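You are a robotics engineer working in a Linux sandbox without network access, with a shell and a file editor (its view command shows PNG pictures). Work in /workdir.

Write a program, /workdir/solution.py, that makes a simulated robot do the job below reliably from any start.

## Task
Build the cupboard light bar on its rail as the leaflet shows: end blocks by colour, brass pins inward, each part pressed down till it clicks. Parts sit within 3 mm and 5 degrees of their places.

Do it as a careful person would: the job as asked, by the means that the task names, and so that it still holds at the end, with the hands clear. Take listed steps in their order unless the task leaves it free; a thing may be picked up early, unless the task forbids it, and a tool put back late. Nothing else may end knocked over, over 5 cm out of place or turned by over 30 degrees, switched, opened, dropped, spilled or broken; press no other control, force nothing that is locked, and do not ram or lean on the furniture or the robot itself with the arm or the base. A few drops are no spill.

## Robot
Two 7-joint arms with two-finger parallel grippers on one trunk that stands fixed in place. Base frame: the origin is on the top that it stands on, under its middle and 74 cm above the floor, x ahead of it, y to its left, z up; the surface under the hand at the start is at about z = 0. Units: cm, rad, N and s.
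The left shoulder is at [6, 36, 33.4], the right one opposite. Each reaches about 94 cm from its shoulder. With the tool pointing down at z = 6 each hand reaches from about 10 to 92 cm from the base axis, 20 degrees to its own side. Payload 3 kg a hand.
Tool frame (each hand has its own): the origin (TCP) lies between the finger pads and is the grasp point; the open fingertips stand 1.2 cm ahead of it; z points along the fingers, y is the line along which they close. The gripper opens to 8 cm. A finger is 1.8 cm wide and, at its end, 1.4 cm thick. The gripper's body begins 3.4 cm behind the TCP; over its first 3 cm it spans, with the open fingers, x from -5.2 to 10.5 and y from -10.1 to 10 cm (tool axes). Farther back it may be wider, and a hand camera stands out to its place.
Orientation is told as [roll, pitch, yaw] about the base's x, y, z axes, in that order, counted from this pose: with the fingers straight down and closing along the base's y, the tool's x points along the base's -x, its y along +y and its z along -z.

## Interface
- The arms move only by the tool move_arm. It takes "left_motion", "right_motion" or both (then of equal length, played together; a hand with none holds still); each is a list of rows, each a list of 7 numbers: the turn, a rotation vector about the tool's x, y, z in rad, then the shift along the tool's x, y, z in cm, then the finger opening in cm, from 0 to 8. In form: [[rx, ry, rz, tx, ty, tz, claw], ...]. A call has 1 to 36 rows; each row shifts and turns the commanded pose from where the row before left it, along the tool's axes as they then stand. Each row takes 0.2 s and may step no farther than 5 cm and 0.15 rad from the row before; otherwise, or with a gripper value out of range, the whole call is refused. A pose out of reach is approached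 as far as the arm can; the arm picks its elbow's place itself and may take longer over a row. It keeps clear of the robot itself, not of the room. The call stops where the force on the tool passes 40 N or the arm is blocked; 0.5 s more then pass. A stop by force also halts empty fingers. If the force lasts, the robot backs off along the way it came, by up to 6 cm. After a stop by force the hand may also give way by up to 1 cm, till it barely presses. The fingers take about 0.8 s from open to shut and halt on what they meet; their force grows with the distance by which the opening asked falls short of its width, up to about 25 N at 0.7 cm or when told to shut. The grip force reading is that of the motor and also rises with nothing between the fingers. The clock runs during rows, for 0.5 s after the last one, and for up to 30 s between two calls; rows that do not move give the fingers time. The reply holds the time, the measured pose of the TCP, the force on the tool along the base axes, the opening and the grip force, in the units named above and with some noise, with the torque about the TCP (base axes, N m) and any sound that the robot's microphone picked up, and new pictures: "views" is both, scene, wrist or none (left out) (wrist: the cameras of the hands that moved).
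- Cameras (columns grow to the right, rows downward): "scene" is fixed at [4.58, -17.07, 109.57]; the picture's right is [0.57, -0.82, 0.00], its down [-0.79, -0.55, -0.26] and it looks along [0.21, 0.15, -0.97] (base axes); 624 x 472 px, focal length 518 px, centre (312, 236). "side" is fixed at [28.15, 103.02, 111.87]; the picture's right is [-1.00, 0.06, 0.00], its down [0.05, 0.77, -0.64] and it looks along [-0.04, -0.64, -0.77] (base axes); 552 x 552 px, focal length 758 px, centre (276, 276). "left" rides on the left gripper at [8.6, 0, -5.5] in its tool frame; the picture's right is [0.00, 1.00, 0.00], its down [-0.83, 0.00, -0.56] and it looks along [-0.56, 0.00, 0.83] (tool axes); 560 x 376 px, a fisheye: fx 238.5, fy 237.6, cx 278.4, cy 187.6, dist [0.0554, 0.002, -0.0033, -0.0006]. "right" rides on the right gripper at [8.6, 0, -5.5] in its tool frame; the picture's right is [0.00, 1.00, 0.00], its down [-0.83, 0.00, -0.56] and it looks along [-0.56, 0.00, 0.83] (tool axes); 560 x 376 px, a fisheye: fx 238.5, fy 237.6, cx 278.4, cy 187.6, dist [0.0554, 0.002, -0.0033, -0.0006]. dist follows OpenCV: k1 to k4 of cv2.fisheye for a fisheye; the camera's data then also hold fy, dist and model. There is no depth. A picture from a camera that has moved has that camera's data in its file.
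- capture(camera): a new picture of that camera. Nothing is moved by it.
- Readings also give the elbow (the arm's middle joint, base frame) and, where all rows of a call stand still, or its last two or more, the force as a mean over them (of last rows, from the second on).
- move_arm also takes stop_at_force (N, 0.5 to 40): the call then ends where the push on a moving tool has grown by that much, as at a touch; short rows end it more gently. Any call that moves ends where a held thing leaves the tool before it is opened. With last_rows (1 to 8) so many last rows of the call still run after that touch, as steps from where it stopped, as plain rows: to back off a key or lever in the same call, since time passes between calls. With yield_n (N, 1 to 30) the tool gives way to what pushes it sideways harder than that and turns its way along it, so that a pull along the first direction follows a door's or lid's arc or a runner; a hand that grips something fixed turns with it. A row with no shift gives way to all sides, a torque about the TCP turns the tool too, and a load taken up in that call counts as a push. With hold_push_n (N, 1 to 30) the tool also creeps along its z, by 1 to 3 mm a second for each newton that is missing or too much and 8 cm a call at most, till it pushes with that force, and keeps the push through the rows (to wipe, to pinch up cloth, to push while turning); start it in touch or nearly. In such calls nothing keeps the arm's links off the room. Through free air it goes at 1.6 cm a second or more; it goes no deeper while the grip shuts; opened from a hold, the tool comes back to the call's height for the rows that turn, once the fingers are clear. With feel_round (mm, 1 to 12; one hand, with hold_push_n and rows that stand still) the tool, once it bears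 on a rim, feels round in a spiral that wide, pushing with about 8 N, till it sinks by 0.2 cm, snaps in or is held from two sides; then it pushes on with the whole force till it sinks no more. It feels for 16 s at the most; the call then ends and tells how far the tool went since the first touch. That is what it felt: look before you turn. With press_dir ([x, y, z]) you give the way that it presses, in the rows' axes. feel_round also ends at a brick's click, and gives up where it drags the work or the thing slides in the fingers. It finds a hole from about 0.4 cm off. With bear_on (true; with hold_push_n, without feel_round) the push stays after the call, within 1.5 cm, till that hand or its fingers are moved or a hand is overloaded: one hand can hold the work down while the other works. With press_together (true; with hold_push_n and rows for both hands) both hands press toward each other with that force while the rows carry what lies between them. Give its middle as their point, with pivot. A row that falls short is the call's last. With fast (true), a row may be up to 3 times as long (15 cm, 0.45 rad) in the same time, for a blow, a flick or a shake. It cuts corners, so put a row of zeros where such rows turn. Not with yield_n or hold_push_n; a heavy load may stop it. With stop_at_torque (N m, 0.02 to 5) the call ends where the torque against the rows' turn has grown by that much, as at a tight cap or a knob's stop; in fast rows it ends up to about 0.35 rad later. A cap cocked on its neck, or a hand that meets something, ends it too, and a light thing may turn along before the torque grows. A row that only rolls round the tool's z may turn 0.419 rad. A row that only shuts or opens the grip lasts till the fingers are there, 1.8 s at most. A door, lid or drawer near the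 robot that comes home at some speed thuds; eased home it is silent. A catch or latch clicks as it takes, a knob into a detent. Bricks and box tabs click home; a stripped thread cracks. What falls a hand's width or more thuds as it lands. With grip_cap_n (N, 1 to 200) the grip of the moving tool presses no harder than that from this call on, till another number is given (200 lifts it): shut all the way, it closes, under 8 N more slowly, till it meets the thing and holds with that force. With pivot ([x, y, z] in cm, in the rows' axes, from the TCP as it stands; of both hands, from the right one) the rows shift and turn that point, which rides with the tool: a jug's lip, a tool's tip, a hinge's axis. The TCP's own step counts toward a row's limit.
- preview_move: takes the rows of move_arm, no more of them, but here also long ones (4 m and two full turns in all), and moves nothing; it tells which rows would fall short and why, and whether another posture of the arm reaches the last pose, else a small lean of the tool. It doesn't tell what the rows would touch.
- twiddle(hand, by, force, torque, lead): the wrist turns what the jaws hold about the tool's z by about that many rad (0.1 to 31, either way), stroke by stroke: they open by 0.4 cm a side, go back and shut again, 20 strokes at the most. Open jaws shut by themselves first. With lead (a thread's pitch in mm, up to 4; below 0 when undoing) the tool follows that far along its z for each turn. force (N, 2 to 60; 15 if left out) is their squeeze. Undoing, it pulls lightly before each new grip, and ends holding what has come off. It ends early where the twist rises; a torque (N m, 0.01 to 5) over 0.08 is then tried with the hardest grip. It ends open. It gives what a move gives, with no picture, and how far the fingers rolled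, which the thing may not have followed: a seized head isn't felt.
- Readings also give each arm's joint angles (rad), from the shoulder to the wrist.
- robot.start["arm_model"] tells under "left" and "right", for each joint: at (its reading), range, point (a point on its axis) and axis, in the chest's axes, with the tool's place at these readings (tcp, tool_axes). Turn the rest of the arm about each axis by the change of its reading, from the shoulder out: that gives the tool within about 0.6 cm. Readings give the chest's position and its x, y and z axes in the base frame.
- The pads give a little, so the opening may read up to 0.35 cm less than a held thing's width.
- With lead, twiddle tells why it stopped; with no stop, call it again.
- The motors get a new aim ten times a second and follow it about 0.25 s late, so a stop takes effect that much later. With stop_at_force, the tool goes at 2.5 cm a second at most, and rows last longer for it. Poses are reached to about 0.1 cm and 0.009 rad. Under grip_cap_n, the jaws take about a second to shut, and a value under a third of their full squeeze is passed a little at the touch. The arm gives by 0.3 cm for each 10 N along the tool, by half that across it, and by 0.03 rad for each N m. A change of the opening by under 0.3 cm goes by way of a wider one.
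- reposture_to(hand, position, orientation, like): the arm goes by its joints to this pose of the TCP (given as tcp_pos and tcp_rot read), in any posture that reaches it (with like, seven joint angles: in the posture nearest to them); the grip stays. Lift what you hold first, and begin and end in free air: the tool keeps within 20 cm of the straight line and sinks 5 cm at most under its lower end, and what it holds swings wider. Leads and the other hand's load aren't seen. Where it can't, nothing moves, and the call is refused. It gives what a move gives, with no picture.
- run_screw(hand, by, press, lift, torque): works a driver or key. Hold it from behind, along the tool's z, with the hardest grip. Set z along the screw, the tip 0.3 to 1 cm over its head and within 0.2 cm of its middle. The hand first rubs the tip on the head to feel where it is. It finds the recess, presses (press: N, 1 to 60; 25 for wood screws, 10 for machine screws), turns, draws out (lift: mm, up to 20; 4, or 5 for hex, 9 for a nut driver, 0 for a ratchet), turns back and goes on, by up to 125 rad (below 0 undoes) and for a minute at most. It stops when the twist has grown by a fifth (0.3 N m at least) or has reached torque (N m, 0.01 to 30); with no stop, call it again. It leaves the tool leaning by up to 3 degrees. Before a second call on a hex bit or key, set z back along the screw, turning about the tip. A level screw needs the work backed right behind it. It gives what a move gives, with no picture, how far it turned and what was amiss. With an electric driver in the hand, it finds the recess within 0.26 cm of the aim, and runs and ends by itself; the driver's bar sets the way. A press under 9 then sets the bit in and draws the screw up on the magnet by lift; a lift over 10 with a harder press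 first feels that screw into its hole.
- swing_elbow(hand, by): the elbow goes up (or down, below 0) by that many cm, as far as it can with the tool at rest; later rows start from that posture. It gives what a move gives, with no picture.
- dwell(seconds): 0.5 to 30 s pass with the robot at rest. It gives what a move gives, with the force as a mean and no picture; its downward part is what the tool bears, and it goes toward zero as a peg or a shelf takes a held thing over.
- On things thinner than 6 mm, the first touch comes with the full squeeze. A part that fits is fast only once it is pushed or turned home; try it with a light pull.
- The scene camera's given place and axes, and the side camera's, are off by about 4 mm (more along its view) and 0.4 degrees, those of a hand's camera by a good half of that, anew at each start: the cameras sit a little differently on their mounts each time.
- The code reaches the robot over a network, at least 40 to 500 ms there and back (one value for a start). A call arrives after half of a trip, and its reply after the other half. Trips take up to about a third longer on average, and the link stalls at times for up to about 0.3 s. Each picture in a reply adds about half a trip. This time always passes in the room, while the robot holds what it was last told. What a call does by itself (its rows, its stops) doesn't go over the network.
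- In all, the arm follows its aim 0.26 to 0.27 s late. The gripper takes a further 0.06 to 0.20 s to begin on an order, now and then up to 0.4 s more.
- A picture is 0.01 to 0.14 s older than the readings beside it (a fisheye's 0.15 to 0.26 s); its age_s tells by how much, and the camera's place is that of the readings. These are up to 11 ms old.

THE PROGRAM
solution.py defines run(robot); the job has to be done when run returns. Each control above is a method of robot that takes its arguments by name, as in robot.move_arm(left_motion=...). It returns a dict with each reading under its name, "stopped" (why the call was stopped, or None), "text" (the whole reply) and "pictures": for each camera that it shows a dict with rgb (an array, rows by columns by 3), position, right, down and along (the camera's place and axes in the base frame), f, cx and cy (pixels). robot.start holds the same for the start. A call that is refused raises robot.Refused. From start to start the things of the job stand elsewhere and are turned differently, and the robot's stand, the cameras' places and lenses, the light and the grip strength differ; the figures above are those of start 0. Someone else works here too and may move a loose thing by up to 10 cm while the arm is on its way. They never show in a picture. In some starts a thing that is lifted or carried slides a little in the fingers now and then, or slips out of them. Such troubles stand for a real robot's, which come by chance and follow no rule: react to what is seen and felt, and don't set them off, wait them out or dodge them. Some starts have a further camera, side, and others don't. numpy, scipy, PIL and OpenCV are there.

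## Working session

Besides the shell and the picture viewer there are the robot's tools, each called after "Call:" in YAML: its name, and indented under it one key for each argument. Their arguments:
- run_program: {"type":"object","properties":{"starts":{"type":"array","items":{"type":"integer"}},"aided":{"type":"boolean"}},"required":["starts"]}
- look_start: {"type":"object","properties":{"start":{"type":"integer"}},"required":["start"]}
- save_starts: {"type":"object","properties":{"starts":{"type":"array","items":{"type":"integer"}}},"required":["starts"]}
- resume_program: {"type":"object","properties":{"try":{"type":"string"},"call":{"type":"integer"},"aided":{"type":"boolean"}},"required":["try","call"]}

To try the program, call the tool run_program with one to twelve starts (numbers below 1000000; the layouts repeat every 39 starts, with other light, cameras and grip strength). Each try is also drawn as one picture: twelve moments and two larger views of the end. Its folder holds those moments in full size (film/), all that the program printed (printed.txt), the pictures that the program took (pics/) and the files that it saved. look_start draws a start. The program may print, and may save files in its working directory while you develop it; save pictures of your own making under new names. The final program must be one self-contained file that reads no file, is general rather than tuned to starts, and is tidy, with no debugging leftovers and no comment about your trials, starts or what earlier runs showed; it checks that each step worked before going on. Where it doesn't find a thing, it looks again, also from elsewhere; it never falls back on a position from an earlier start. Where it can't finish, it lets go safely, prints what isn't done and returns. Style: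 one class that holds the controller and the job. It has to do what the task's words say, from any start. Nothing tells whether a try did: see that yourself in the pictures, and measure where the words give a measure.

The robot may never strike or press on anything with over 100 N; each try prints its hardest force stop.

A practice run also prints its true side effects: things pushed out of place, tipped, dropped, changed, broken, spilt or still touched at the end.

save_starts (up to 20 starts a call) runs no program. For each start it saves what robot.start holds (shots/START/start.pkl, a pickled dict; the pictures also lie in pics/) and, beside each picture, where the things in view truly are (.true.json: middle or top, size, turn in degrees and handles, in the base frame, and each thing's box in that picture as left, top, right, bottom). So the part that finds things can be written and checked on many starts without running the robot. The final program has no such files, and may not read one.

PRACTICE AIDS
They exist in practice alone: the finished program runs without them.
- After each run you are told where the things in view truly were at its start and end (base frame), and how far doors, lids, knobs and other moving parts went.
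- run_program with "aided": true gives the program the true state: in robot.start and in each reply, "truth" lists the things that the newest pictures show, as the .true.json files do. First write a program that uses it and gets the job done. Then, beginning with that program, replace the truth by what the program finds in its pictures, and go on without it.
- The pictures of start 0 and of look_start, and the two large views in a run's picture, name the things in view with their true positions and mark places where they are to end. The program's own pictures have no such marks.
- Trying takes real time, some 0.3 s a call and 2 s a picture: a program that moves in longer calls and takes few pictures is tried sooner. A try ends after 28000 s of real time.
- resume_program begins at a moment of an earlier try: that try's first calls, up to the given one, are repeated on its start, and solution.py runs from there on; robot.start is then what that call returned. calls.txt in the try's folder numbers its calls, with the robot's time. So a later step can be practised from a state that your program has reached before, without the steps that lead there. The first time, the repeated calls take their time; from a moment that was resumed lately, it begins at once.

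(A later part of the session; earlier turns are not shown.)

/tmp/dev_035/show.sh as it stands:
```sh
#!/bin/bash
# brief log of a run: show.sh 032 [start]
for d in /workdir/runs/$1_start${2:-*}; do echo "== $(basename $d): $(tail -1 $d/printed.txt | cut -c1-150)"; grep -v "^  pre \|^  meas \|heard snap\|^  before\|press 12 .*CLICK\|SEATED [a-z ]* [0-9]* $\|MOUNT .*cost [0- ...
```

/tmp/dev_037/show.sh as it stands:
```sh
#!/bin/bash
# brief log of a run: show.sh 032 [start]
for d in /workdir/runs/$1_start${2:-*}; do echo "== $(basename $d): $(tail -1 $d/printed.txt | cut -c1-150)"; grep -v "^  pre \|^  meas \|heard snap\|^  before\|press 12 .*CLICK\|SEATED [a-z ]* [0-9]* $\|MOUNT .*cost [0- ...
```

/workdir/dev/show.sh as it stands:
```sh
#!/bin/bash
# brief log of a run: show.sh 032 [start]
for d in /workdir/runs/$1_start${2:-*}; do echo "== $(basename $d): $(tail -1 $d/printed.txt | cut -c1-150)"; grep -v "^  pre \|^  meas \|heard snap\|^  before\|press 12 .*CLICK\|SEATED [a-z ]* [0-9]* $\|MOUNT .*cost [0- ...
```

```bash
cd /workdir/dev; W=260 ./show.sh 043 30 | grep -v "press feel\|first touch"; W=200 ./show.sh 043 31 | grep -v "press feel\|first touch"
```

```text
== 043_start30: The light bar is built.
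60 survey #1 views 14 loose 15 lost 0 seated 0 wall 75.0 rail [28.52 15.49] -90.0 sup 0.68 goal False cpu 5
  224 looked round #11 [38.33 52.16] 6
224 SLIDE lamp [38.3 52.2] -> [34.3 44.2 -0. ]  left cost 19.0 grip [-0.   0.1  2.9] [0.7 0. ] [0.7 0. ] q [-0.3  0.2  0.1  2.7 -1.1  0.8 -0.4]
  261 slid [-4.02 -7.84  0.  ] of [-4.03 -8.04  0.  ]
320 survey #13 views 14 loose 12 lost 0 seated 3 wall 75.0 rail [28.54 15.58] -89.9 sup 0.78 goal False cpu 17
  press 12 [-0.07  0.02  0.46]  [-0.4, 0.7, 0.1]
  press 12 [0.04 0.01 0.46]  [-1.1, 0.7, 1.6]
  press 12 [0.02 0.04 0.56]  [-0.4, -0.1, 0.1]
  press 12 [0.07 0.01 0.89]  [-0.3, -0.7, 0.7]
  575 REPLY ['stopped in row 9 (left hand): the held thing left the tool; the commanded pose is now the measured one']
  575 SETBACK the link is not in the hand left (array([46.63, 35.65,  5.86]), 0.0)
  671 tumbled #30 link views 4 spot [50.83 40.02  0.7 ] middle [50.76 40.02  0.7 ] up [-0.  0.  1.] yaw 87 sup 0.99 ev 156
671 survey #31 views 14 loose 7 lost 0 seated 8 wall 74.5 rail [28.35 15.72] -90.1 sup 0.75 goal False cpu 34
  759 looked round #35 [ 46.88 -16.11] 12
759 LAY link [ 46.9 -16.1] -> [36.  23.7  0. ]  right cost 9.4 grip [ 0.  -0.   1.8] [0. 0.] [0. 0.] q [-0.1  0.3  0.5  2.5 -0.4  0.4 -1. ]
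  856 it found no way there; nothing moved
  873 it found no way there; nothing moved
  882 looked round #40 [15.71 41.14] 17
882 SLIDE link [15.7 41.1] -> [16.7 40.1  0. ]  left cost 90.5 grip [-0.4 -0.6  3.3] [-0.68 -0.45] [-0.68 -0.45] q [-2.1  1.   1.5  3.  -1.1  1.6 -1.9]
  895 it found no way there; nothing moved
  895 PREVIEW left hand would fall short: row 7 (row 7: the arm would meet the robot's body; short by 1.9 cm and 0.105 rad; another posture of the arm reaches the last pose)
  895 plan fails
  895 SETBACK there is no way to the next part left (array([22.84, 39.09, 26.42]), 0.0)
953 survey #41 views 14 loose 5 lost 0 seated 10 wall 74.5 rail [28.4  15.87] -90.1 sup 0.77 goal False cpu 59
953 SLIDE link [15.8 41.2] -> [16.8 40.2  0. ]  left cost 94.5 grip [-0.3 -0.3  3.3] [-0.68 -0.45] [-0.68 -0.45] q [-2.2  1.   1.4  3.  -1.1  1.6 -1.9]
  973 PREVIEW left hand would fall short: row 1 (row 1: the arm would meet the robot's body; short by 5.6 cm and 0.0 rad; another posture of the arm reaches the last pose)
  973 plan fails
  973 SETBACK there is no way to the next part left (array([16.17, 41.39, 45.  ]), 0.0)
1034 survey #42 views 14 loose 5 lost 0 seated 10 wall 74.5 rail [28.39 15.85] -90.1 sup 0.76 goal False cpu 68
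1034 SLIDE link [15.7 41.2] -> [17.7 40.2  0. ]  right cost 85.4 grip [-0.4 -0.4  3.3] [-0.68 -0.45] [-0.68 -0.45] q [ 0.9  1.4  0.8  0.9  0.   1.2 -2.4]
  1049 REPLY ["right hand out of reach, approached as far as the arm can: row 4 (row 4: the arm would meet the robot's body; short by 1.6 cm and 0.0 rad)"]
  1049 plan fails
1049 SLIDE link [15.7 41.2] -> [16.7 40.2  0. ]  left cost 100.3 grip [-0.4 -0.4  3.3] [-0.68 -0.45] [-0.68 -0.45] q [-2.1  1.   1.5  3.  -1.1  1.6 -1.9]
  1065 it found no way there; nothing moved
  1065 PREVIEW left hand would fall short: row 6 (row 6: the arm would meet the robot's body; short by 0.6 cm and 0.035 rad; another posture of the arm reaches the last pose)
  1065 plan fails
  1065 SETBACK there is no way to the next part left (array([22.8 , 38.96, 26.45]), 0.0)
1122 survey #43 views 14 loose 5 lost 0 seated 10 wall 74.5 rail [28.4  15.86] -90.1 sup 0.76 goal False cpu 77
1122 SLIDE link [15.7 41.2] -> [16.7 40.2  0. ]  left cost 111.4 grip [-0.3 -0.6  3.3] [-0.68 -0.45] [-0.68 -0.45] q [-2.2  1.   1.4  3.  -1.1  1.6 -1.9]
  1142 PREVIEW left hand would fall short: row 1 (row 1: the arm would meet the robot's body; short by 29.2 cm and 0.0 rad; another posture of the arm reaches the last pose)
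  1142 plan fails
  1142 SETBACK there is no way to the next part left (array([16.16, 41.6 , 45.  ]), 0.01)
1204 survey #44 views 14 loose 5 lost 0 seated 10 wall 74.5 rail [28.4  15.86] -90.1 sup 0.77 goal False cpu 86
1204 SLIDE link [15.7 41.2] -> [16.7 40.2  0. ]  left cost 112.0 grip [-0.3 -0.3  3.3] [-0.68 -0.45] [-0.68 -0.45] q [-2.2  1.   1.4  3.  -1.1  1.6 -1.9]
  1224 PREVIEW left hand would fall short: row 1 (row 1: the arm would meet the robot's body; short by 5.8 cm and 0.0 rad; another posture of the arm reaches the last pose)
  1224 plan fails
  1224 SETBACK there is no way to the next part left (array([16.14, 41.31, 44.99]), 0.01)
1284 survey #45 views 14 loose 5 lost 0 seated 10 wall 75.0 rail [28.4  15.88] -90.1 sup 0.76 goal False cpu 95
1284 SLIDE link [15.7 41.2] -> [16.7 40.2  0. ]  left cost 118.1 grip [-0.3 -0.3  3.3] [-0.68 -0.45] [-0.68 -0.45] q [-2.2  1.   1.4  3.  -1.1  1.6 -1.9]
  1303 PREVIEW left hand would fall short: row 1 (row 1: the arm would meet the robot's body; short by 5.8 cm and 0.0 rad; another posture of the arm reaches the last pose)
  1303 plan fails
  1303 SETBACK there is no way to the next part left (array([16.14, 41.32, 44.98]), 0.01)
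1363 survey #46 views 14 loose 5 lost 0 seated 10 wall 75.0 rail [28.4  15.87] -90.0 sup 0.76 goal False cpu 103
1363 SLIDE link [15.7 41.2] -> [17.7 40.2  0. ]  right cost 86.4 grip [-0.4 -0.6  3.3] [-0.68 -0.45] [-0.68 -0.45] q [ 0.9  1.4  0.8  0.9  0.   1.2 -2.4]
  1395 slid [ 2.   -0.87 -0.01] of [ 2.02 -0.95  0.  ]
1457 survey #48 views 14 loose 5 lost 0 seated 10 wall 74.5 rail [28.39 15.88] -90.1 sup 0.76 goal False cpu 113
1457 LAY link [17.8 40.2] -> [40.  39.9  0. ]  left cost 33.4 grip [-0.8 -0.2  2.1] [ 0.7  -0.15] [ 0.7  -0.15] q [-2.   1.   1.4  3.  -1.2  1.6  0.4]
  1476 it found no way there; nothing moved
  1479 PREVIEW left hand would fall short: row 1 (row 1: the arm would meet the robot's body; short by 22.3 cm and 0.0 rad; no clear posture reaches the last pose from here; it does with the tool turned by [-0.175, 0.105, 0.175] rad about the base axes)
  1479 plan fails
1479 SLIDE link [17.8 40.2] -> [18.8 39.2  0. ]  right cost 50.2 grip [-0.2 -0.3  3.3] [-0.55 -0.45] [-0.55 -0.45] q [ 0.8  1.3  0.8  1.1 -0.1  1.  -2.4]
  1514 slid [ 0.86 -0.79  0.01] of [ 0.97 -0.94  0.  ]
1576 survey #50 views 14 loose 5 lost 0 seated 10 wall 74.5 rail [28.4  15.87] -90.1 sup 0.76 goal False cpu 123
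1576 LAY link [18.7 39.3] -> [38.  41.9  0. ]  right cost 26.8 grip [-0.8  0.   2. ] [-0.38  0.  ] [-0.38  0.  ] q [ 0.6  1.4  1.2  1.2 -1.   1.1 -1.1]
  press 12 [-0.04  0.03 -0.02]  [0.2, 0.2, 0.7]
  1877 looked round #66 [44.48 19.87] 23
1877 LAY cover [44.6 18.8] -> [38. 28.  0.]  left cost 5.3 grip [ 0.  -0.   2.2] [0. 0.] [0. 0.] q [ 0.2  0.2  0.2  2.6 -0.1  0.3  0.6]
== 043_start31: The light bar is built.
53 survey #1 views 14 loose 15 lost 0 seated 0 wall 74.5 rail [28.01  5.97] -88.9 sup 0.76 goal False cpu 5
  151 SETBACK the lamp is not where it was left (array([ 39.59, -22.  ,   7.26]), 3.66)
205 survey #9 views 14 loose 13 lost 0 seated 2 wall 75.0 rail [28.06  6.06] -88.9 sup 0.80 goal False cpu 13
  279 looked round #13 [41.89 37.73] 6
279 SLIDE lamp [41.9 37.7] -> [40.9 35.7 -0. ]  left cost 12.4 grip [0.  0.  2.6] [0. 0.] [0. 0.] q [-0.   0.1  0.   2.8  0.   0.2  1.6]
  309 slid [-0.9  -2.    0.02] of [-0.94 -1.99  0.  ]
365 survey #15 views 14 loose 12 lost 0 seated 3 wall 75.0 rail [28.04  6.08] -88.9 sup 0.83 goal False cpu 25
365 MOUNT lamp [41.  35.9] -> [28.3 -8.9  0.5]  left cost 11.8 grip [0.  0.  1.8] [0. 0.] [-0.  0.] q [ 0.   0.1  0.   2.9  0.   0.2 -3.1]
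  394 REPLY ['stopped in row 1 (left hand): the held thing left the tool; the commanded pose is now the measured one']
  394 SETBACK the lamp is not in the hand left (array([41.02, 35.85,  5.97]), 0.03)
  486 tumbled #17 lamp views 4 spot [41.63 34.05  0.7 ] middle [41.6  34.04  0.7 ] up [0. 0. 1.] yaw -3 sup 0.88 ev 261
486 survey #18 views 14 loose 12 lost 0 seated 3 wall 74.5 rail [28.03  6.1 ] -88.9 sup 0.83 goal False cpu 37
486 LAY lamp [41.6 34. ] -> [38.   4.1  0. ]  left cost 7.9 grip [-3.   0.   1.8] [0. 0.] [0. 0.] q [ 0.1  0.   0.   2.9  0.   0.2 -0. ]
563 MOUNT power block [31.5 36.3] -> [27.6 28.1  0.5]  right cost 11.8 grip [-0.6 -0.   1.8] [0. 0.] [0. 0.] q [ 0.9  1.1  0.5  1.1 -0.5  1.   1.5]
  press 12 [-0.02  0.06  0.61]  [-1.3, -0.9, 1.5]
  836 looked round #38 [ 47.81 -22.66] 12
836 MOUNT link [ 48.2 -22.9] -> [28.2 -3.7  1.9]  right cost 11.0 grip [-0.  -0.   2.1] [0.5 0. ] [ 0.5 -0. ] q [ 0.3  0.2 -0.   2.5 -1.6  0.3 -0.8]
  912 looked round #42 [16.84 30.42] 18
912 SLIDE link [16.8 30.4] -> [17.8 17.4  0. ]  right cost 35.9 grip [-0.6  0.1  2.9] [-0.55  0.  ] [-0.55  0.  ] q [ 0.7  0.8  0.7  2.  -0.4  0.1 -0.6]
  929 it found no way there; nothing moved
  934 PREVIEW right hand would fall short: row 1 (row 1: the arm would meet the robot's body; short by 0.6 cm and 0.0 rad; no clear posture reaches the last pose from here; it does with the tool turne
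  934 plan fails
934 SLIDE link [16.8 30.4] -> [15.8 17.4  0. ]  left cost 38.3 grip [ 0.8 -0.3  3.2] [0.85 0.3 ] [0.85 0.3 ] q [-1.4  1.1  1.3  2.9 -1.   1.6  1.2]
  985 slid [ -0.99 -12.85  -0.01] of [ -1.1  -12.96   0.  ]
1043 survey #44 views 14 loose 5 lost 0 seated 10 wall 74.5 rail [28.05  6.4 ] -88.9 sup 0.83 goal False cpu 69
  press 12 [ 0.    0.03 -0.04]  [-0.4, 0.1, 1.6]
```

```bash
cd /workdir/dev; python twhy.py 043_start30 40 15.7 41.1 m; cat gaps.py | head -40; cat probe.py | head -40
```

```text
link [15.71 41.14] 155.0 wall 74.5
   pinch 540 room ok 255 body ok 0 best body -1.1 both 0 best min -1.1 stance ok 0 
   poke 13 room ok 13 body ok 13 best body 0.4 both 13 best min 0.3 stance ok 13 | left ik 96 room 95 body 87 best 33.9 | right ik 34 room 34 body 29 best 36.4 
   SLIDE link [16. 41.] -> [18. 40.]  right cost 86.3 grip [-0.4 -0.6  3.3] [-0.68 -0.45] [-0.68 -0.45] q [ 0.9  1.4  0.8  0.8  0.   1.2 -2.4] 3.2s
   SLIDE link [16. 41.] -> [18. 40.]  right cost 86.3 grip [-0.4 -0.6  3.3] [-0.68 -0.45] [-0.68 -0.45] q [ 0.9  1.4  0.8  0.8  0.   1.2 -2.4] 3.2s
   SLIDE link [16. 41.] -> [17. 40.]  right cost 86.7 grip [-0.4 -0.6  3.3] [-0.68 -0.45] [-0.68 -0.45] q [ 0.9  1.4  0.8  0.8  0.   1.2 -2.4] 3.2s
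     25 26 28 29 31 32 34 35 37 38 40 41 43 44 46 47 49 50 52 53 55 56 58 59 61 62 64 65
  1   .  .  .  .  .  .  .  .  .  .  .  .  .  .  .  .  .  .  .  .  .  .  .  .  .  .  .  .
  3   .  .  .  .  .  .  .  .  .  .  .  .  .  .  .  .  .  .  .  .  .  .  .  .  .  .  .  .
  4   .  .  .  .  .  .  .  .  .  .  .  .  .  .  .  .  .  .  .  .  .  .  .  .  .  .  .  .
  6   .  .  .  .  .  .  .  .  .  .  .  .  .  .  .  .  .  .  .  .  .  .  .  .  1  .  .  1
  7   .  .  .  .  .  .  .  .  .  .  .  .  .  .  .  .  .  .  .  .  .  .  4  4  2  .  .  3
  9   .  .  .  .  .  .  .  .  .  .  .  .  .  .  .  .  .  .  .  .  .  4  5  5  4  .  .  1
 10   .  .  .  .  .  .  .  .  .  .  .  .  .  .  .  .  .  .  .  .  .  5  6  5  3  .  .  .
 12   .  .  .  .  .  .  .  .  .  .  .  .  .  .  .  .  .  .  .  .  .  5  6  3  .  .  .  .
 13   .  .  .  .  .  .  .  .  .  .  .  .  .  .  .  .  .  .  .  .  .  .  .  .  .  .  .  .
 15   .  .  .  .  .  .  .  .  .  .  .  .  .  .  .  .  .  .  .  .  .  .  .  .  .  .  .  .
 16   .  .  .  .  .  .  .  .  .  .  .  .  .  .  .  .  .  . 11 10  .  .  .  .  .  .  .  .
 18   .  .  .  .  .  .  .  .  .  .  .  .  .  .  .  .  .  4 12 11  1  .  0  0  .  .  .  .
 19   .  .  .  .  .  .  .  .  .  .  .  .  .  .  .  .  .  2 10  5  1  .  .  .  .  .  .  .
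 21   .  .  .  .  .  .  .  .  .  .  .  .  .  .  .  .  .  .  .  .  .  .  .  .  .  .  .  .
 22   .  .  .  .  .  .  .  .  .  .  .  .  .  .  .  .  .  .  .  .  .  .  .  .  .  .  .  .
 24   .  .  .  .  .  .  .  .  .  .  .  .  .  .  .  .  .  .  8  8  8  7  8  7  9  7  .  .
 25   .  .  .  .  .  .  .  .  .  .  .  .  .  .  .  .  .  .  8 16 19 10 10  9  9  7  1  .
 27   .  .  .  .  .  .  .  .  .  .  .  .  .  .  .  .  .  .  8 19 20 11 11 11  9  7  1  .
 28   .  .  .  .  .  .  .  .  .  .  .  .  .  .  .  .  .  .  7 10  9  9  9  9  8  7  1  .
 30   .  .  .  .  .  .  .  .  .  .  .  .  .  .  .  .  .  .  .  .  2  2  3  1  1  .  .  .
 31   .  .  .  .  .  .  .  .  .  .  .  .  .  .  .  .  .  .  .  .  .  .  .  .  .  .  .  .
 33   .  .  .  .  .  .  .  .  .  .  .  .  .  .  .  .  .  .  .  .  .  .  .  .  .  .  .  .
 34   .  .  .  .  .  .  .  .  .  .  .  .  .  .  .  .  .  .  .  .  .  .  .  .  .  .  .  .
 36   .  .  .  .  .  .  .  .  .  .  .  .  .  .  .  .  .  .  .  .  .  .  1  1  1  1  2  2
 37   .  .  .  .  .  .  .  .  .  .  .  .  .  .  .  .  .  .  .  .  .  .  4  4  4  4  4  5
 39   .  .  .  .  .  .  .  .  .  .  .  .  .  .  .  .  .  .  .  .  .  .  6  7  7  7  7  7
 40   .  .  .  .  .  .  .  .  .  .  .  .  .  .  .  .  .  .  .  .  .  .  9  9  9 10 10 10
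from tsight import *
def th(t): return SimpleNamespace(kind=KIND[t['name']],pose=pose(*t['centre'][:2],yaw=np.radians(t['yaw'])))
def rim(t):
    l,w,_=SIZE[t.kind]; s=np.linspace(-1,1,40)
    return apply(t.pose,np.vstack([np.c_[s*l,s*0+w*k,s*0+.5] for k in(1,-1)]+[np.c_[s*0+l*k,s*w,s*0+.5] for k in(1,-1)]))
m=SimpleNamespace(seated=[])
for n in range(39):
    T=[th(t) for t in util.truth(n)]; R=[t for t in T if t.kind=='rail'][0]; P=[t for t in T if t is not R]
    g=sorted(Sight.box_gap(m,R,rim(p)).min() for p in P)
    pp=sorted(Sight.box_gap(m,a,rim(b)).min() for i,a in enumerate(P) for b in P[:i])
    L=np.array([(np.linalg.inv(R.pose)@p.pose)[:2,3] for p in P]); W=np.array([p.pose[:2,3] for p in P])
    print(n,len(P),R.pose[:2,3],round(np.degrees(heading(R.pose))),'rail gap',np.round(g[:2],1),'part gap',np.round(pp[:2],1),'x',W[:,0].min(),W[:,0].max(),'y',W[:,1].min(),W[:,1].max())

def run(robot):
    m = LightBar(robot); m.survey(); h = 'left'
    for turn, pitch, roll in ((0, 1.0, 0), (0, 1.1, 0), (0, 1.2, 0), (0, 1.35, 0), (np.pi, -.5, 0), (np.pi, -.65, 0), (np.pi, -.8, 0), (np.pi / 2, 0, .6), (np.pi / 2, 0, .8)):
        P = pose(15.5, -17, 0) @ leaning(pitch, roll, np.pi / 2 + turn)
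        c, r = m.hand_balls(P, 0); low = -(c[:, 2] - r)
        S = raised(P, 12); done = False
        for h in HANDS:
            q, good = m.postures(h, S[None]); room, body = m.gaps(h, q, 0); c = np.where(good & (room > 1) & (body > 0), m.strain(h, q), np.inf)
            if done or not np.isfinite(c.min()) or not m.travel(h, q[c.argmin()]): continue
            m.set_fingers(h, 0); done = True
            a = m.move(h, [raised(P, low.max() + 1.5)], step=.5, stop_at_force=3)
            b = m.move(h, [raised(P, -1)], step=.1, stop_at_force=2)
            print(h, turn, pitch, roll, a, b, 'touch z %.2f' % m.tool(h)[2, 3], 'model fingers %.2f hand %.2f ball %d' % (low[:8].max(), low[8:].max(), low[8:].argmax() + 8), m.reply[h + '_force'], m.reply[h + '_ft_torque'], m.reply['stopped'][:40])
            m.move(h, [S])
```

View /workdir/runs/043_start30/film.png

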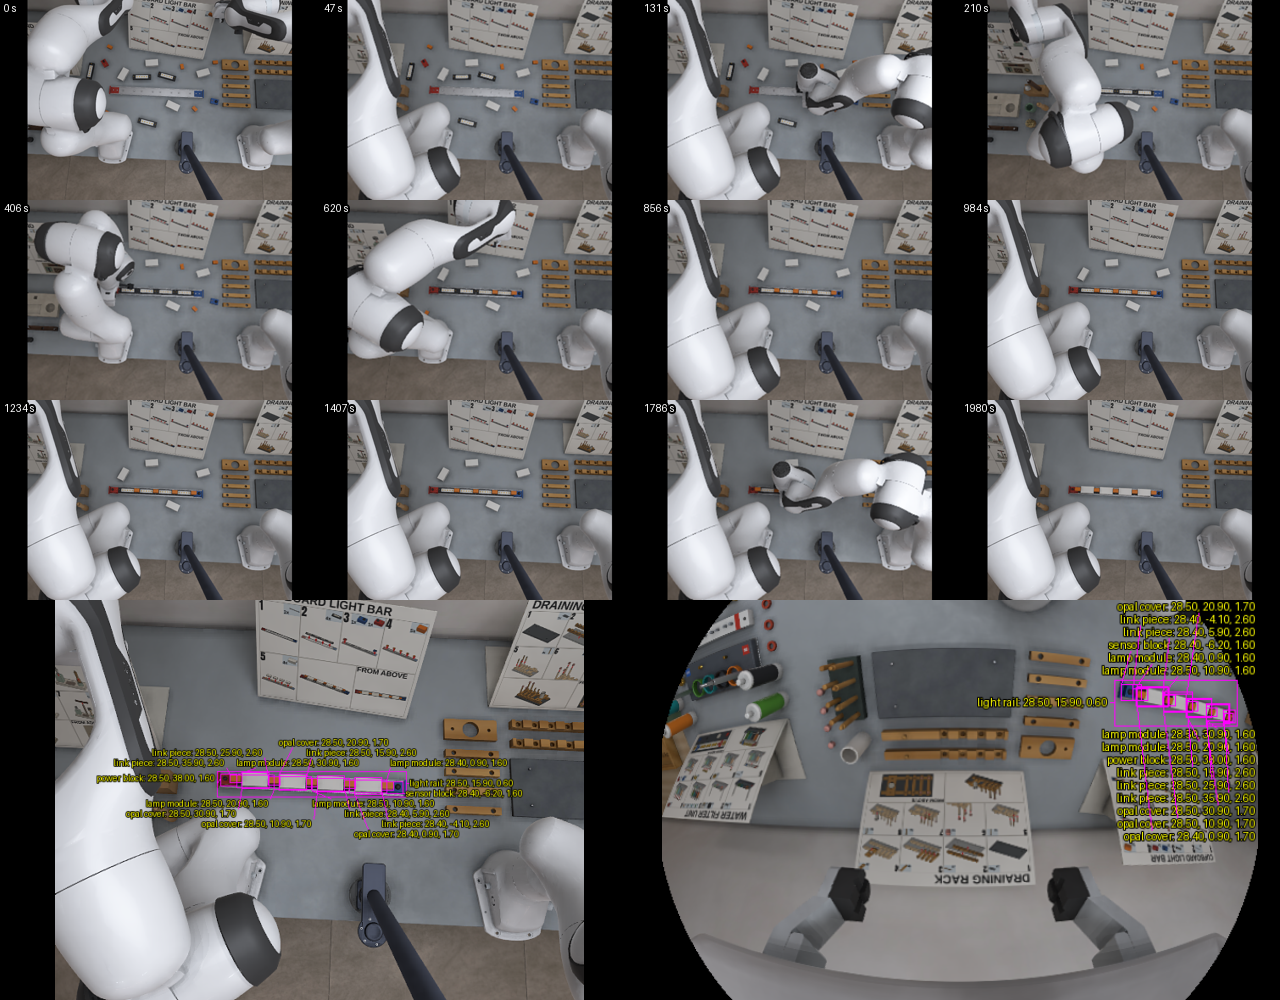

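```bash
cd /workdir; rm -rf /tmp/dev_043; cp -r dev /tmp/dev_043; cp solution.py /tmp/solution_043.py; ls; ls dev; wc -l dev/motion.py dev/sight.py dev/plan.py dev/job.py solution.py; df -h /workdir /tmp | cat
```

```text
dev
pics
runs
shots
solution.py
start0
a.png
b.png
base.py
build.py
cal2.py
cal3.py
cal4.py
cal5.py
cal6.py
cal7.py
calib.py
clear.py
dbg.py
ed.py
exp3.py
flip.py
gaps.py
h_fine.py
h_survey.py
hard.py
job.py
joints.py
kin.py
memlog.sh
motion.py
peek.py
plan.py
probe.py
pull.py
replay.py
scenes0.png
scenes18.png
scenes27.png
scenes36.png
scenes9.png
show.sh
sight.py
sits.py
slid.py
sol_v1_debug.py
sub.py
t1.py
t2.py
t23.py
t30.py
tclose.py
tmap.py
tmem.py
toss.py
tplan.py
tprobe.py
tsight.py
tsits.py
ttumb.py
twhy.py
util.py
v1.py
vis.py
z1.py
z2.py
z3.py
z4.py
z5.py
z6.py
z7.py
z8.py
z9.py
zclose.py
zlooks.py
zover.py
zview.py
   429 dev/motion.py
   541 dev/sight.py
   330 dev/plan.py
   444 dev/job.py
  1798 solution.py
  3542 total
Filesystem      Size  Used Avail Use% Mounted on
/dev/vda        252G  5.8G   76G   8% /
/dev/vda        252G  5.8G   76G   8% /
```

```bash
cd /workdir/dev; cat motion.py
```

```text
from contextlib import suppress
from heapq import merge
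from itertools import chain, islice, product
from types import SimpleNamespace

import cv2
import numpy as np
from scipy import ndimage
from scipy.sparse import csgraph
from scipy.spatial.distance import cdist
from scipy.spatial.transform import Rotation

HANDS = ('left', 'right')
SIDE = {'left': 1, 'right': -1}
DOWN = np.diag([-1., 1., -1., 1.])
CAMERA = np.array([8.6, 0, -5.5])
CLUTTER_HEIGHT = 29.0
PARTS_HEIGHT = 3.3
CELL = 0.5

HAND_BALLS = np.array(
    [(0, y, -5.5, 2.2) for y in np.linspace(-8.1, 8.1, 7)]
    + [(0, y, -8.7, 2.7) for y in np.linspace(-7.5, 7.5, 5)]
    + [(x, y, -4.2, 0.85) for x in (-1.2, 1.2) for y in (-9.5, 9.5)]
    + [(-3.7, 0, -5.5, 1.8), (-3.7, 0, -7.2, 1.8), (9.1, -0.7, -6.6, 1.6), (9.1, 0.7, -6.6, 1.6), (5.5, 0, -8, 1.2),
       (0, -5.3, -13, 3.6), (0, 5.3, -13, 3.6), (0, 0, -13, 4.5), (0, 0, -19, 4.6), (0, 0, -25, 4.6)])
FINGER_BALLS = np.array([(-0.3, 0.7, 0.5, 0.75), (0.3, 0.7, 0.5, 0.75), (0, 0.8, -0.7, 1.0), (0, 1.5, -2.3, 1.2)])
WRIST_BALLS = np.array([(0, 0, -1, 2.5), (0, -6, -7, 5), (0, 6, -7, 5), (8, 0, -6, 3), (0, 0, -14, 6), (0, 0, -20, 5), (0, 0, -25, 5)])
# For each of three joints: the joint whose axis runs along the limb, and balls as (along that, along its own axis, radius).
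LIMBS = {1: (2, [(1.5, -6.1, 8.6), (1.5, 6.1, 8.6), (14, 0, 6.5), (24, 0, 6.5)]), 3: (4, [(0, -5.5, 6.8), (0, 5.5, 6.8)]),
         5: (4, [(-29, 0, 6.5), (-22, 0, 6), (-15.5, 5, 5), (-8, 8.5, 4.6), (0, 7.5, 5), (0, 0, 5.5)])}
ARM, FOREARM = slice(2, 12), slice(6, 12)
POSTURES = np.array([(0, 0.3, 0, 2.3, 0, 0.6)] + [np.multiply(q, (s, 1, s, 1, s, 1)) for s in (1, -1) for q in (
    (0.6, 0.5, -0.6, 2.3, 0.4, 0.6), (1.2, 0.9, -1.1, 2.4, 0.9, 0.9), (1.4, 1.3, -1.4, 2.5, 1.3, 1.2), (0.6, 0.4, -0.7, 2.7, 2.4, 0.1))])


def pose(x=0., y=0., z=0., roll=0., pitch=0., yaw=0.):
    values = np.stack(np.broadcast_arrays(x, y, z, roll, pitch, yaw), -1).astype(float)
    out = np.zeros(values.shape[:-1] + (4, 4))
    out[..., :3, :3] = Rotation.from_euler('xyz', values[..., 3:].reshape(-1, 3)).as_matrix().reshape(out[..., :3, :3].shape)
    out[..., :3, 3], out[..., 3, 3] = values[..., :3], 1
    return out


def apply(frame, points):
    return points @ np.swapaxes(frame[..., :3, :3], -1, -2) + frame[..., None, :3, 3]


def heading(frame):
    return np.arctan2(frame[..., 1, 0], frame[..., 0, 0])


def wrap(angle):
    return (angle + np.pi) % (2 * np.pi) - np.pi


def raised(frame, by):
    return pose(z=by) @ frame


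def backed(tool, by):
    """The tool drawn upward in the plane of its fingers."""
    return pose(*by * ((0, 0, 1) - tool[2, 1] * tool[:3, 1])) @ tool


def cheapest(cost, count):
    order = np.argsort(cost)[:count]
    return order[np.isfinite(cost[order])]


def varied(cost, frames, count, price):
    """Like cheapest, but each choice raises the cost of the poses that are much like it."""
    cost, chosen = cost.copy(), []
    while len(chosen) < count and np.isfinite(cost).any():
        chosen.append(cost.argmin())
        cost += price * (np.linalg.norm((frames - frames[chosen[-1]]) * (1, 1, 1, 0.2), axis=(1, 2)) < 0.45)
        cost[chosen[-1]] = np.inf
    return np.array(chosen, int)


def require(condition, otherwise):
    if not condition:
        raise RuntimeError(otherwise)


def debug(*args):
    pass


class Motion:
    def __init__(self, robot):
        self.robot = robot
        self.reply = robot.start
        self.arms = {hand: self.read_arm(hand) for hand in HANDS}
        for hand, arm in self.arms.items():
            arm.rest = self.postures(hand, (pose(30, 50 * SIDE[hand], 55) @ DOWN)[None])[0][0]
        self.aim = {hand: self.tool(hand) for hand in HANDS}
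        self.opening = {hand: 8.0 for hand in HANDS}
        self.busy = None
        self.wall = 60.0
        self.corner = None
        self.field = None
        self.first_field = None
        self.random = np.random.default_rng(0)
        self.clicks = 0
        self.clicked = False

    def read_arm(self, hand):
        model = self.reply['arm_model'][hand]
        chest = pose(*self.reply['chest position'])
        chest[:3, :3] = np.transpose(self.reply['chest axes'])
        tool = pose(*model['tcp'])
        tool[:3, :3] = np.transpose(model['tool_axes'])
        axes = np.array(model['axis']) @ chest[:3, :3].T
        axes /= np.linalg.norm(axes, axis=1, keepdims=True)
        low, high = np.transpose(model['range'])
        return SimpleNamespace(at=np.array(model['at']), low=low, high=high, axes=axes,
                               points=apply(chest, np.array(model['point'])), tool=chest @ tool)

    def tool(self, hand):
        return pose(*self.reply[hand + '_tcp_pos'], *self.reply[hand + '_tcp_rot']) @ DOWN

    def joints(self, hand):
        return np.array(self.reply[hand + '_joint angles'])

    def forward(self, hand, q):
        arm = self.arms[hand]
        frame = np.tile(np.eye(4), (len(q), 1, 1))
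        points, axes = [], []
        for point, axis, angle in zip(arm.points, arm.axes, (q - arm.at).T):
            points.append(frame[:, :3, :3] @ point + frame[:, :3, 3])
            axes.append(frame[:, :3, :3] @ axis)
            step = np.tile(np.eye(4), (len(q), 1, 1))
            step[:, :3, :3] = Rotation.from_rotvec(angle[:, None] * axis).as_matrix()
            step[:, :3, 3] = point - step[:, :3, :3] @ point
            frame = frame @ step
        return frame @ arm.tool, np.stack(points, 1), np.stack(axes, 1)

    def inverse(self, hand, q, goal, steps):
        arm = self.arms[hand]
        for step in range(steps + 1):
            tool, points, axes = self.forward(hand, q)
            turn = Rotation.from_matrix(goal[..., :3, :3] @ tool[:, :3, :3].transpose(0, 2, 1)).as_rotvec()
            error = np.hstack([(goal[..., :3, 3] - tool[:, :3, 3]) / 30, turn])
            if step == steps:
                return q, np.linalg.norm(error, axis=1) < 0.004
            jacobian = np.dstack([np.cross(axes, tool[:, None, :3, 3] - points) / 30, axes])
            for _ in range(2):
                change = (jacobian @ np.linalg.solve(jacobian.transpose(0, 2, 1) @ jacobian + 1e-4 * np.eye(6), error[..., None]))[..., 0]
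                at_stop = np.where(change > 0, arm.high - q, q - arm.low) < 0.021
                jacobian[at_stop] = 0
                if not at_stop.any():
                    break
            change /= np.maximum(1, abs(change).max(1, keepdims=True) / 0.4)
            q = np.clip(q + change, arm.low + 0.02, arm.high - 0.02)

    def postures(self, hand, goals):
        arm = self.arms[hand]
        goals = np.repeat(goals, len(POSTURES), 0)
        bearing = np.arctan2(*(goals[:, 1::-1, 3] - arm.points[0, 1::-1]).T)
        middle = (arm.low[6] + arm.high[6]) / 2
        q = np.zeros((len(goals), 7))
        q[:, :6] = np.tile(POSTURES, (len(goals) // len(POSTURES), 1))
        q[:, 0] += bearing * arm.axes[0, 2]
        tool, _, axes = self.forward(hand, q)
        q[:, 6] = middle + wrap((heading(goals @ DOWN) - heading(tool @ DOWN)) * np.sign(axes[:, 6, 2]) - middle)
        return self.inverse(hand, np.clip(q, arm.low, arm.high), goals, 14)

    def follow(self, hand, q, path):
        track, good = [], True
        for index in range(path.shape[-3]):
            q, reached = self.inverse(hand, q, path[..., index, :, :], 3)
            track.append(q)
            good = good & reached
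        return np.stack(track, 1), good

    def strain(self, hand, q):
        arm = self.arms[hand]
        margin = np.minimum(q - arm.low, arm.high - q)
        margin[..., 3] = np.minimum(margin[..., 3] * 2, q[..., 3] - 0.55)
        twist = 0.3 * abs(q[..., 4]) + 0.8 * q[..., 2] ** 2 + 5 * np.maximum(0, abs(q[..., 2]) - 1.6)
        return 2 * (np.maximum(0, 0.35 - margin).max(-1) / 0.25) ** 2 + 4 * np.maximum(0, q[..., 3] - 2.7) + twist

    def hand_balls(self, tool, opening):
        balls = np.vstack([FINGER_BALLS, FINGER_BALLS * (1, -1, 1, 1), HAND_BALLS])
        slide = np.outer(np.repeat((0.5, -0.5, 0), (len(FINGER_BALLS), len(FINGER_BALLS), len(HAND_BALLS))), (0, 1, 0))
        return apply(tool, balls[:, :3] + np.multiply.outer(opening, slide)), balls[:, 3]

    def arm_balls(self, hand, q):
        tool, points, axes = self.forward(hand, q)
        centres = [points[:, [joint]] - SIDE[hand] * np.array(balls)[:, :2] @ axes[:, [limb, joint]] for joint, (limb, balls) in LIMBS.items()]
        radii = [ball[-1] for _, balls in LIMBS.values() for ball in balls]
        return np.concatenate([*centres, apply(tool, WRIST_BALLS[:, :3])], 1), np.r_[radii, WRIST_BALLS[:, 3]]

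    def room_gap(self, points, at_first=False):
        if self.field is None:
            gap = points[..., 2] - CLUTTER_HEIGHT
        else:
            cells = np.moveaxis((points - self.corner) / CELL, -1, 0)
            gap = ndimage.map_coordinates(self.first_field if at_first else self.field, cells, order=1, mode='nearest')
            gap = np.maximum(gap, points[..., 2] - CLUTTER_HEIGHT)
        return np.minimum(gap, self.wall - points[..., 0])

    def body_gap(self, points):
        x, y, z = np.moveaxis(points, -1, 0)
        gaps = [np.hypot(x, y) - 3.8, np.maximum(np.maximum(x - 7.8, abs(y) - 3.2), z - 5)]
        for arm in self.arms.values():
            bx, by, bz = arm.points[0]
            gaps += [np.hypot(np.hypot(x - bx, y - by), np.maximum(0, z - top)) - radius for top, radius in ((12.5, 10.1), (bz, 7))]
        return np.min(gaps, 0)

    def hand_gaps(self, tool, opening):
        centres, radii = self.hand_balls(tool, opening)
        return (self.room_gap(centres) - radii).min(-1), (self.body_gap(centres) - radii).min(-1)

    def gaps(self, hand, q, opening, with_hand=True):
        """How far the arm in these postures keeps from the room, and from the robot with its other arm at rest."""
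        flat, other = q.reshape(-1, 7), HANDS[hand == 'left']
        room, body = self.hand_gaps(self.forward(hand, flat)[0], opening) if with_hand else (np.inf, np.inf)
        centres, radii = self.arm_balls(hand, flat)
        room = np.minimum(room, (np.minimum(self.room_gap(centres[:, ARM]), centres[:, ARM, 2]) - radii[ARM]).min(-1))
        body = np.minimum(body, (self.body_gap(centres[:, FOREARM]) - radii[FOREARM]).min(-1))
        body = np.minimum(body, (np.linalg.norm(centres[..., :2], axis=-1) - 3.8 - radii)[:, ARM].min(-1))
        others = self.arm_balls(other, self.arms[other].rest[None])[0][0]
        for index, radius in enumerate(radii):
            body = np.minimum(body, (cdist(centres[:, index], others) - radii).min(1) - radius)
        return room.reshape(q.shape[:-1]), body.reshape(q.shape[:-1])

    def rows(self, hand, path, step, turn_step=0.14):
        rows, now = [], self.aim[hand]
        for goal in path:
            turn = Rotation.from_matrix(now[:3, :3].T @ goal[:3, :3]).as_rotvec()
            shift = goal[:3, 3] - now[:3, 3]
            count = int(max(np.linalg.norm(shift) / step, np.linalg.norm(turn) / turn_step)) + 1
            for index in range(count):
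                axes = now[:3, :3] @ Rotation.from_rotvec(turn * index / count).as_matrix()
                rows.append([*(turn / count).tolist(), *(shift @ axes / count).tolist(), self.opening[hand]])
            now = goal
        return rows

    def listen(self, reply):
        """A part snaps as it clicks in and pops as it comes loose again."""
        sounds = str(reply.get('heard'))
        self.clicks += sounds.count('snap') - sounds.count('pop')
        self.clicked |= 'snap' in sounds
        debug(self, reply)

    def note(self, reply):
        self.reply = reply
        self.listen(reply)

    def move(self, hand, path, step=4.0, rest=0, **options):
        """Takes the tool through these poses on straight lines; tells whether it got to the last."""
        rows = self.rows(hand, path, step) + [[0.] * 6 + [self.opening[hand]]] * rest
        for first in range(0, len(rows), 36):
            self.note(self.robot.move_arm(**{hand + '_motion': rows[first:first + 36]}, views='none', **options))
            if self.reply['stopped'] or 'out of reach' in self.reply['text']:
                self.aim[hand] = self.tool(hand)
                return False
        self.aim[hand] = path[-1] if len(path) else self.aim[hand]
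        return True

    def set_fingers(self, hand, opening):
        if self.opening[hand] != min(opening, 8):
            self.opening[hand] = float(min(opening, 8))
            self.move(hand, [], rest=2)

    def bear_down(self, hand, force, path=(), **options):
        """Pushes straight down with this force, also along a path."""
        self.move(hand, path, hold_push_n=force, press_dir=(-self.aim[hand][2, :3]).tolist(), **options)
        self.aim[hand] = self.tool(hand)

    def elbow_clear(self, hand, path):
        """Whether the arm, from the posture that it has taken, keeps off the room along this path; lifts the elbow if need be."""
        for lift in (8, 0):
            track = self.follow(hand, self.joints(hand)[None], np.array(path))[0]
            if self.gaps(hand, track, 0, with_hand=False)[0].min() > 0.2:
                return True
            debug(self, f'elbow not clear {self.joints(hand)}')
            if lift:
                self.note(self.robot.swing_elbow(hand=hand, by=lift))
        return False

    def can_follow(self, hand, path):
        rows = self.rows(hand, path, np.inf, np.inf)
        text = self.robot.preview_move(**{hand + '_motion': rows})['text']
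        debug(self, 'preview', text)
        return 'fall short' not in text and self.elbow_clear(hand, path)

    def reposture(self, hand, goal, like):
        angles = Rotation.from_matrix((goal @ DOWN)[:3, :3]).as_euler('xyz')
        try:
            self.note(self.robot.reposture_to(hand=hand, position=goal[:3, 3].tolist(), orientation=angles.tolist(), like=like.tolist()))
        except self.robot.Refused as error:
            debug(self, error)
            return False
        self.aim[hand] = self.tool(hand) if self.reply['stopped'] else goal
        return True

    def glide(self, hand, path):
        """Like move, for an empty hand in free air, but only if the arm can follow."""
        arrived = self.can_follow(hand, path) and self.move(hand, path)
        require(not self.reply.get('stopped'), 'the arm was stopped on its way')
        return arrived

    def swing(self, hand, q):
        """Goes to a posture on a straight line of the joints, in stretches so straight that the arm seeks no other way;
        tells whether the arm could."""
        line = np.linspace(self.joints(hand), q, 21)
        tools, first = self.forward(hand, line)[0], 0
        for last in range(1, len(line)):
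            spots = tools[first:last + 2, :3, 3]
            stray = np.linalg.norm(spots - np.linspace(spots[0], spots[-1], len(spots)), axis=1).max()
            sag = spots[[0, -1], 2].min() - spots[:, 2].min()
            if last == len(line) - 1 or stray > min(spots[:, 2].min() / 2, 15) or sag > 3:
                if not self.reposture(hand, tools[last], line[last]):
                    return self.glide(hand, tools[first + 1:])
                debug(self, 'swung', hand, line[first], line[last])
                require(not self.reply['stopped'], 'the arm was stopped on its way')
                first = last
        return True

    def settle(self, hand, goal):
        """A short, exact step; going by the joints leaves less offset than going by rows."""
        if self.reposture(hand, goal, self.inverse(hand, self.joints(hand)[None], goal, 5)[0][0]):
            return
        self.move(hand, [goal], step=1, rest=2)
        for _ in range(3):
            self.move(hand, [pose(*0.7 * (goal - self.tool(hand))[:3, 3]) @ self.aim[hand]])

    def rises(self, hand, q, least):
        """This posture and those straight above it to which the hand can rise with so much room, and their heights."""
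        tool = self.forward(hand, q[None])[0][0]
        stops, lifts = [q], [0]
        for lift in np.subtract((12, 22, CLUTTER_HEIGHT + 7, CLUTTER_HEIGHT + 16), tool[2, 3]):
            if lift > 2:
                track, good = self.follow(hand, stops[-1][None], raised(tool, np.linspace(lifts[-1], lift, 6)))
                if not good[0] or (np.min(self.gaps(hand, track[0], self.opening[hand]), 1) < least).any():
                    break
                stops.append(track[0, -1])
                lifts.append(lift)
        return np.array(stops), np.array(lifts)

    def line_cost(self, hand, sources, targets, room, body):
        """The price of going straight between these postures; endless where the arm keeps less clear than this."""
        line = np.linspace(sources, targets, 30, axis=1)
        free, apart = (gap.min(1) for gap in self.gaps(hand, line, self.opening[hand]))
        centres, radii = self.hand_balls(self.forward(hand, line.reshape(-1, 7))[0], self.opening[hand])
        lowest = (centres[..., 2] - radii).reshape(len(line), -1).min(1)
        free = np.minimum(free, lowest - PARTS_HEIGHT)
        cost = 20 * np.maximum(0, 3 - free) + 20 * np.maximum(0, -apart) + np.maximum(0, 13 - lowest) + abs(line[:, 0] - line[:, -1]).max(1) / 4 + 1.5
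        return np.where((free > min(room, 1)) & (apart > min(body, 0) - 1), cost, np.inf)

    def escapes(self, hand, q, room, body):
        """Postures with more room to which the arm can go straight from this one."""
        arm = self.arms[hand]
        tries = np.clip(q + self.random.normal(size=(300, 7)) * self.random.uniform(0.1, 0.6, (300, 1)), arm.low + 0.1, arm.high - 0.1)
        cost = self.line_cost(hand, q, tries, room, body) - 3 * np.minimum(*self.gaps(hand, tries, self.opening[hand]))
        return tries[cheapest(cost, 12)]

    def way(self, hand, start, goal):
        """A clear way between two postures: straight up by so much, by the joints through these stops, and straight down."""
        room, body = (gap.min() - 0.3 for gap in self.gaps(hand, np.stack([start, goal]), self.opening[hand]))
        (ups, up), (downs, down) = (self.rises(hand, q, np.minimum((room, body), (0.3, -0.3))) for q in (start, goal))
        vias = self.arms[hand].rest + np.outer((0, -0.6, -1.2, 0.6), np.eye(7)[0]) * SIDE[hand] * self.arms[hand].axes[0, 2]
        vias[:, 6] = (start[6] + goal[6]) / 2
        stops = np.vstack([ups, downs, vias])
        for cramped in (False, True):
            stops = np.vstack([stops] + [self.escapes(hand, q, room, body) for q in (ups[-1], downs[-1]) * cramped])
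            first, second = np.triu_indices(len(stops), 1)
            graph = np.zeros((len(stops),) * 2)
            graph[first, second] = self.line_cost(hand, stops[first], stops[second], room, body)
            cost, before = csgraph.dijkstra(graph, directed=False, indices=range(len(ups)), return_predecessors=True)
            cost = cost[:, len(ups):len(ups) + len(downs)] + (up[:, None] + down) / 30
            if np.isfinite(cost.min()):
                first, last = np.unravel_index(cost.argmin(), cost.shape)
                order = [len(ups) + last]
                while before[first, order[0]] != first:
                    order.insert(0, before[first, order[0]])
                return up[first], stops[order], down[last]

    def travel(self, hand, goal, opening):
        """Takes an empty hand to a posture and an opening, over all that stands in the way; tells whether there was a way."""
        if self.busy not in (None, hand):
            self.park(self.busy)
        self.set_fingers(hand, min(self.opening[hand], opening))
        way = self.way(hand, self.joints(hand), goal)
        debug(self, 'way', hand, goal, way)
        if not way:
            return False
        up, stops, down = way
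        self.busy = hand
        arrived = ((not up or self.move(hand, [raised(self.aim[hand], up)])) and all(self.swing(hand, q) for q in stops)
                   and (not down or self.glide(hand, [raised(self.aim[hand], -down)])))
        if arrived:
            self.set_fingers(hand, opening)
        return arrived

    def park(self, hand):
        self.busy = hand
        if not self.travel(hand, self.arms[hand].rest, 8):
            self.move(hand, [raised(self.aim[hand], max(0, CLUTTER_HEIGHT + 12 - self.aim[hand][2, 3]))])
            self.swing(hand, self.arms[hand].rest)
        self.busy = None

    def vantage(self, x, y, z, facing, price):
        """The hand and the posture that put a camera, looking down, at the best of these points; None if there are none."""
        goals = pose(x, y, z, pitch=-0.35, yaw=facing) @ DOWN @ pose(*-CAMERA)
        best = (np.inf,)
        for hand in HANDS:
            q, good = self.postures(hand, goals)
            room, body = self.gaps(hand, q, 8)
            cost = price + np.maximum(0, -goals[:, 1, 3] * SIDE[hand]) / 5 - SIDE[hand] * np.clip(y[0], -20, 20) / 20
            cost = np.repeat(cost, len(POSTURES)) + self.strain(hand, q)
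            cost[~good | (room < 2.5) | (body < 2)] = np.inf
            if cost.min() < best[0]:
                best = (cost.min(), hand, q[cost.argmin()])
        return best[1:] or None

    def overview(self, x, y, z, facing):
        """A vantage at or near this point."""
        turn, dx, dy = np.array(list(product((0, 0.8, -0.8, 1.6, -1.6), (0, 5, 10), (0, 6, -6)))).T
        return self.vantage(x + dx * np.sign(35 - x), y + dy, z, facing + turn, 2 * abs(turn) + np.hypot(dx, dy) / 3)

    def close_up(self, spot, facing):
        """A vantage from which a spot is seen from near by, about in this direction."""
        turn, back, height = np.array(list(product((0, 0.35, -0.35, 0.7, -0.7), (0.45, 0.15, 0.7), (18, 24, 30)))).T
        x, y = spot[:2, None] - back * height * [np.cos(facing + turn), np.sin(facing + turn)]
        return self.vantage(x, y, height, facing + turn, 4 * abs(turn) + 8 * abs(back - 0.45) + height / 2)
```

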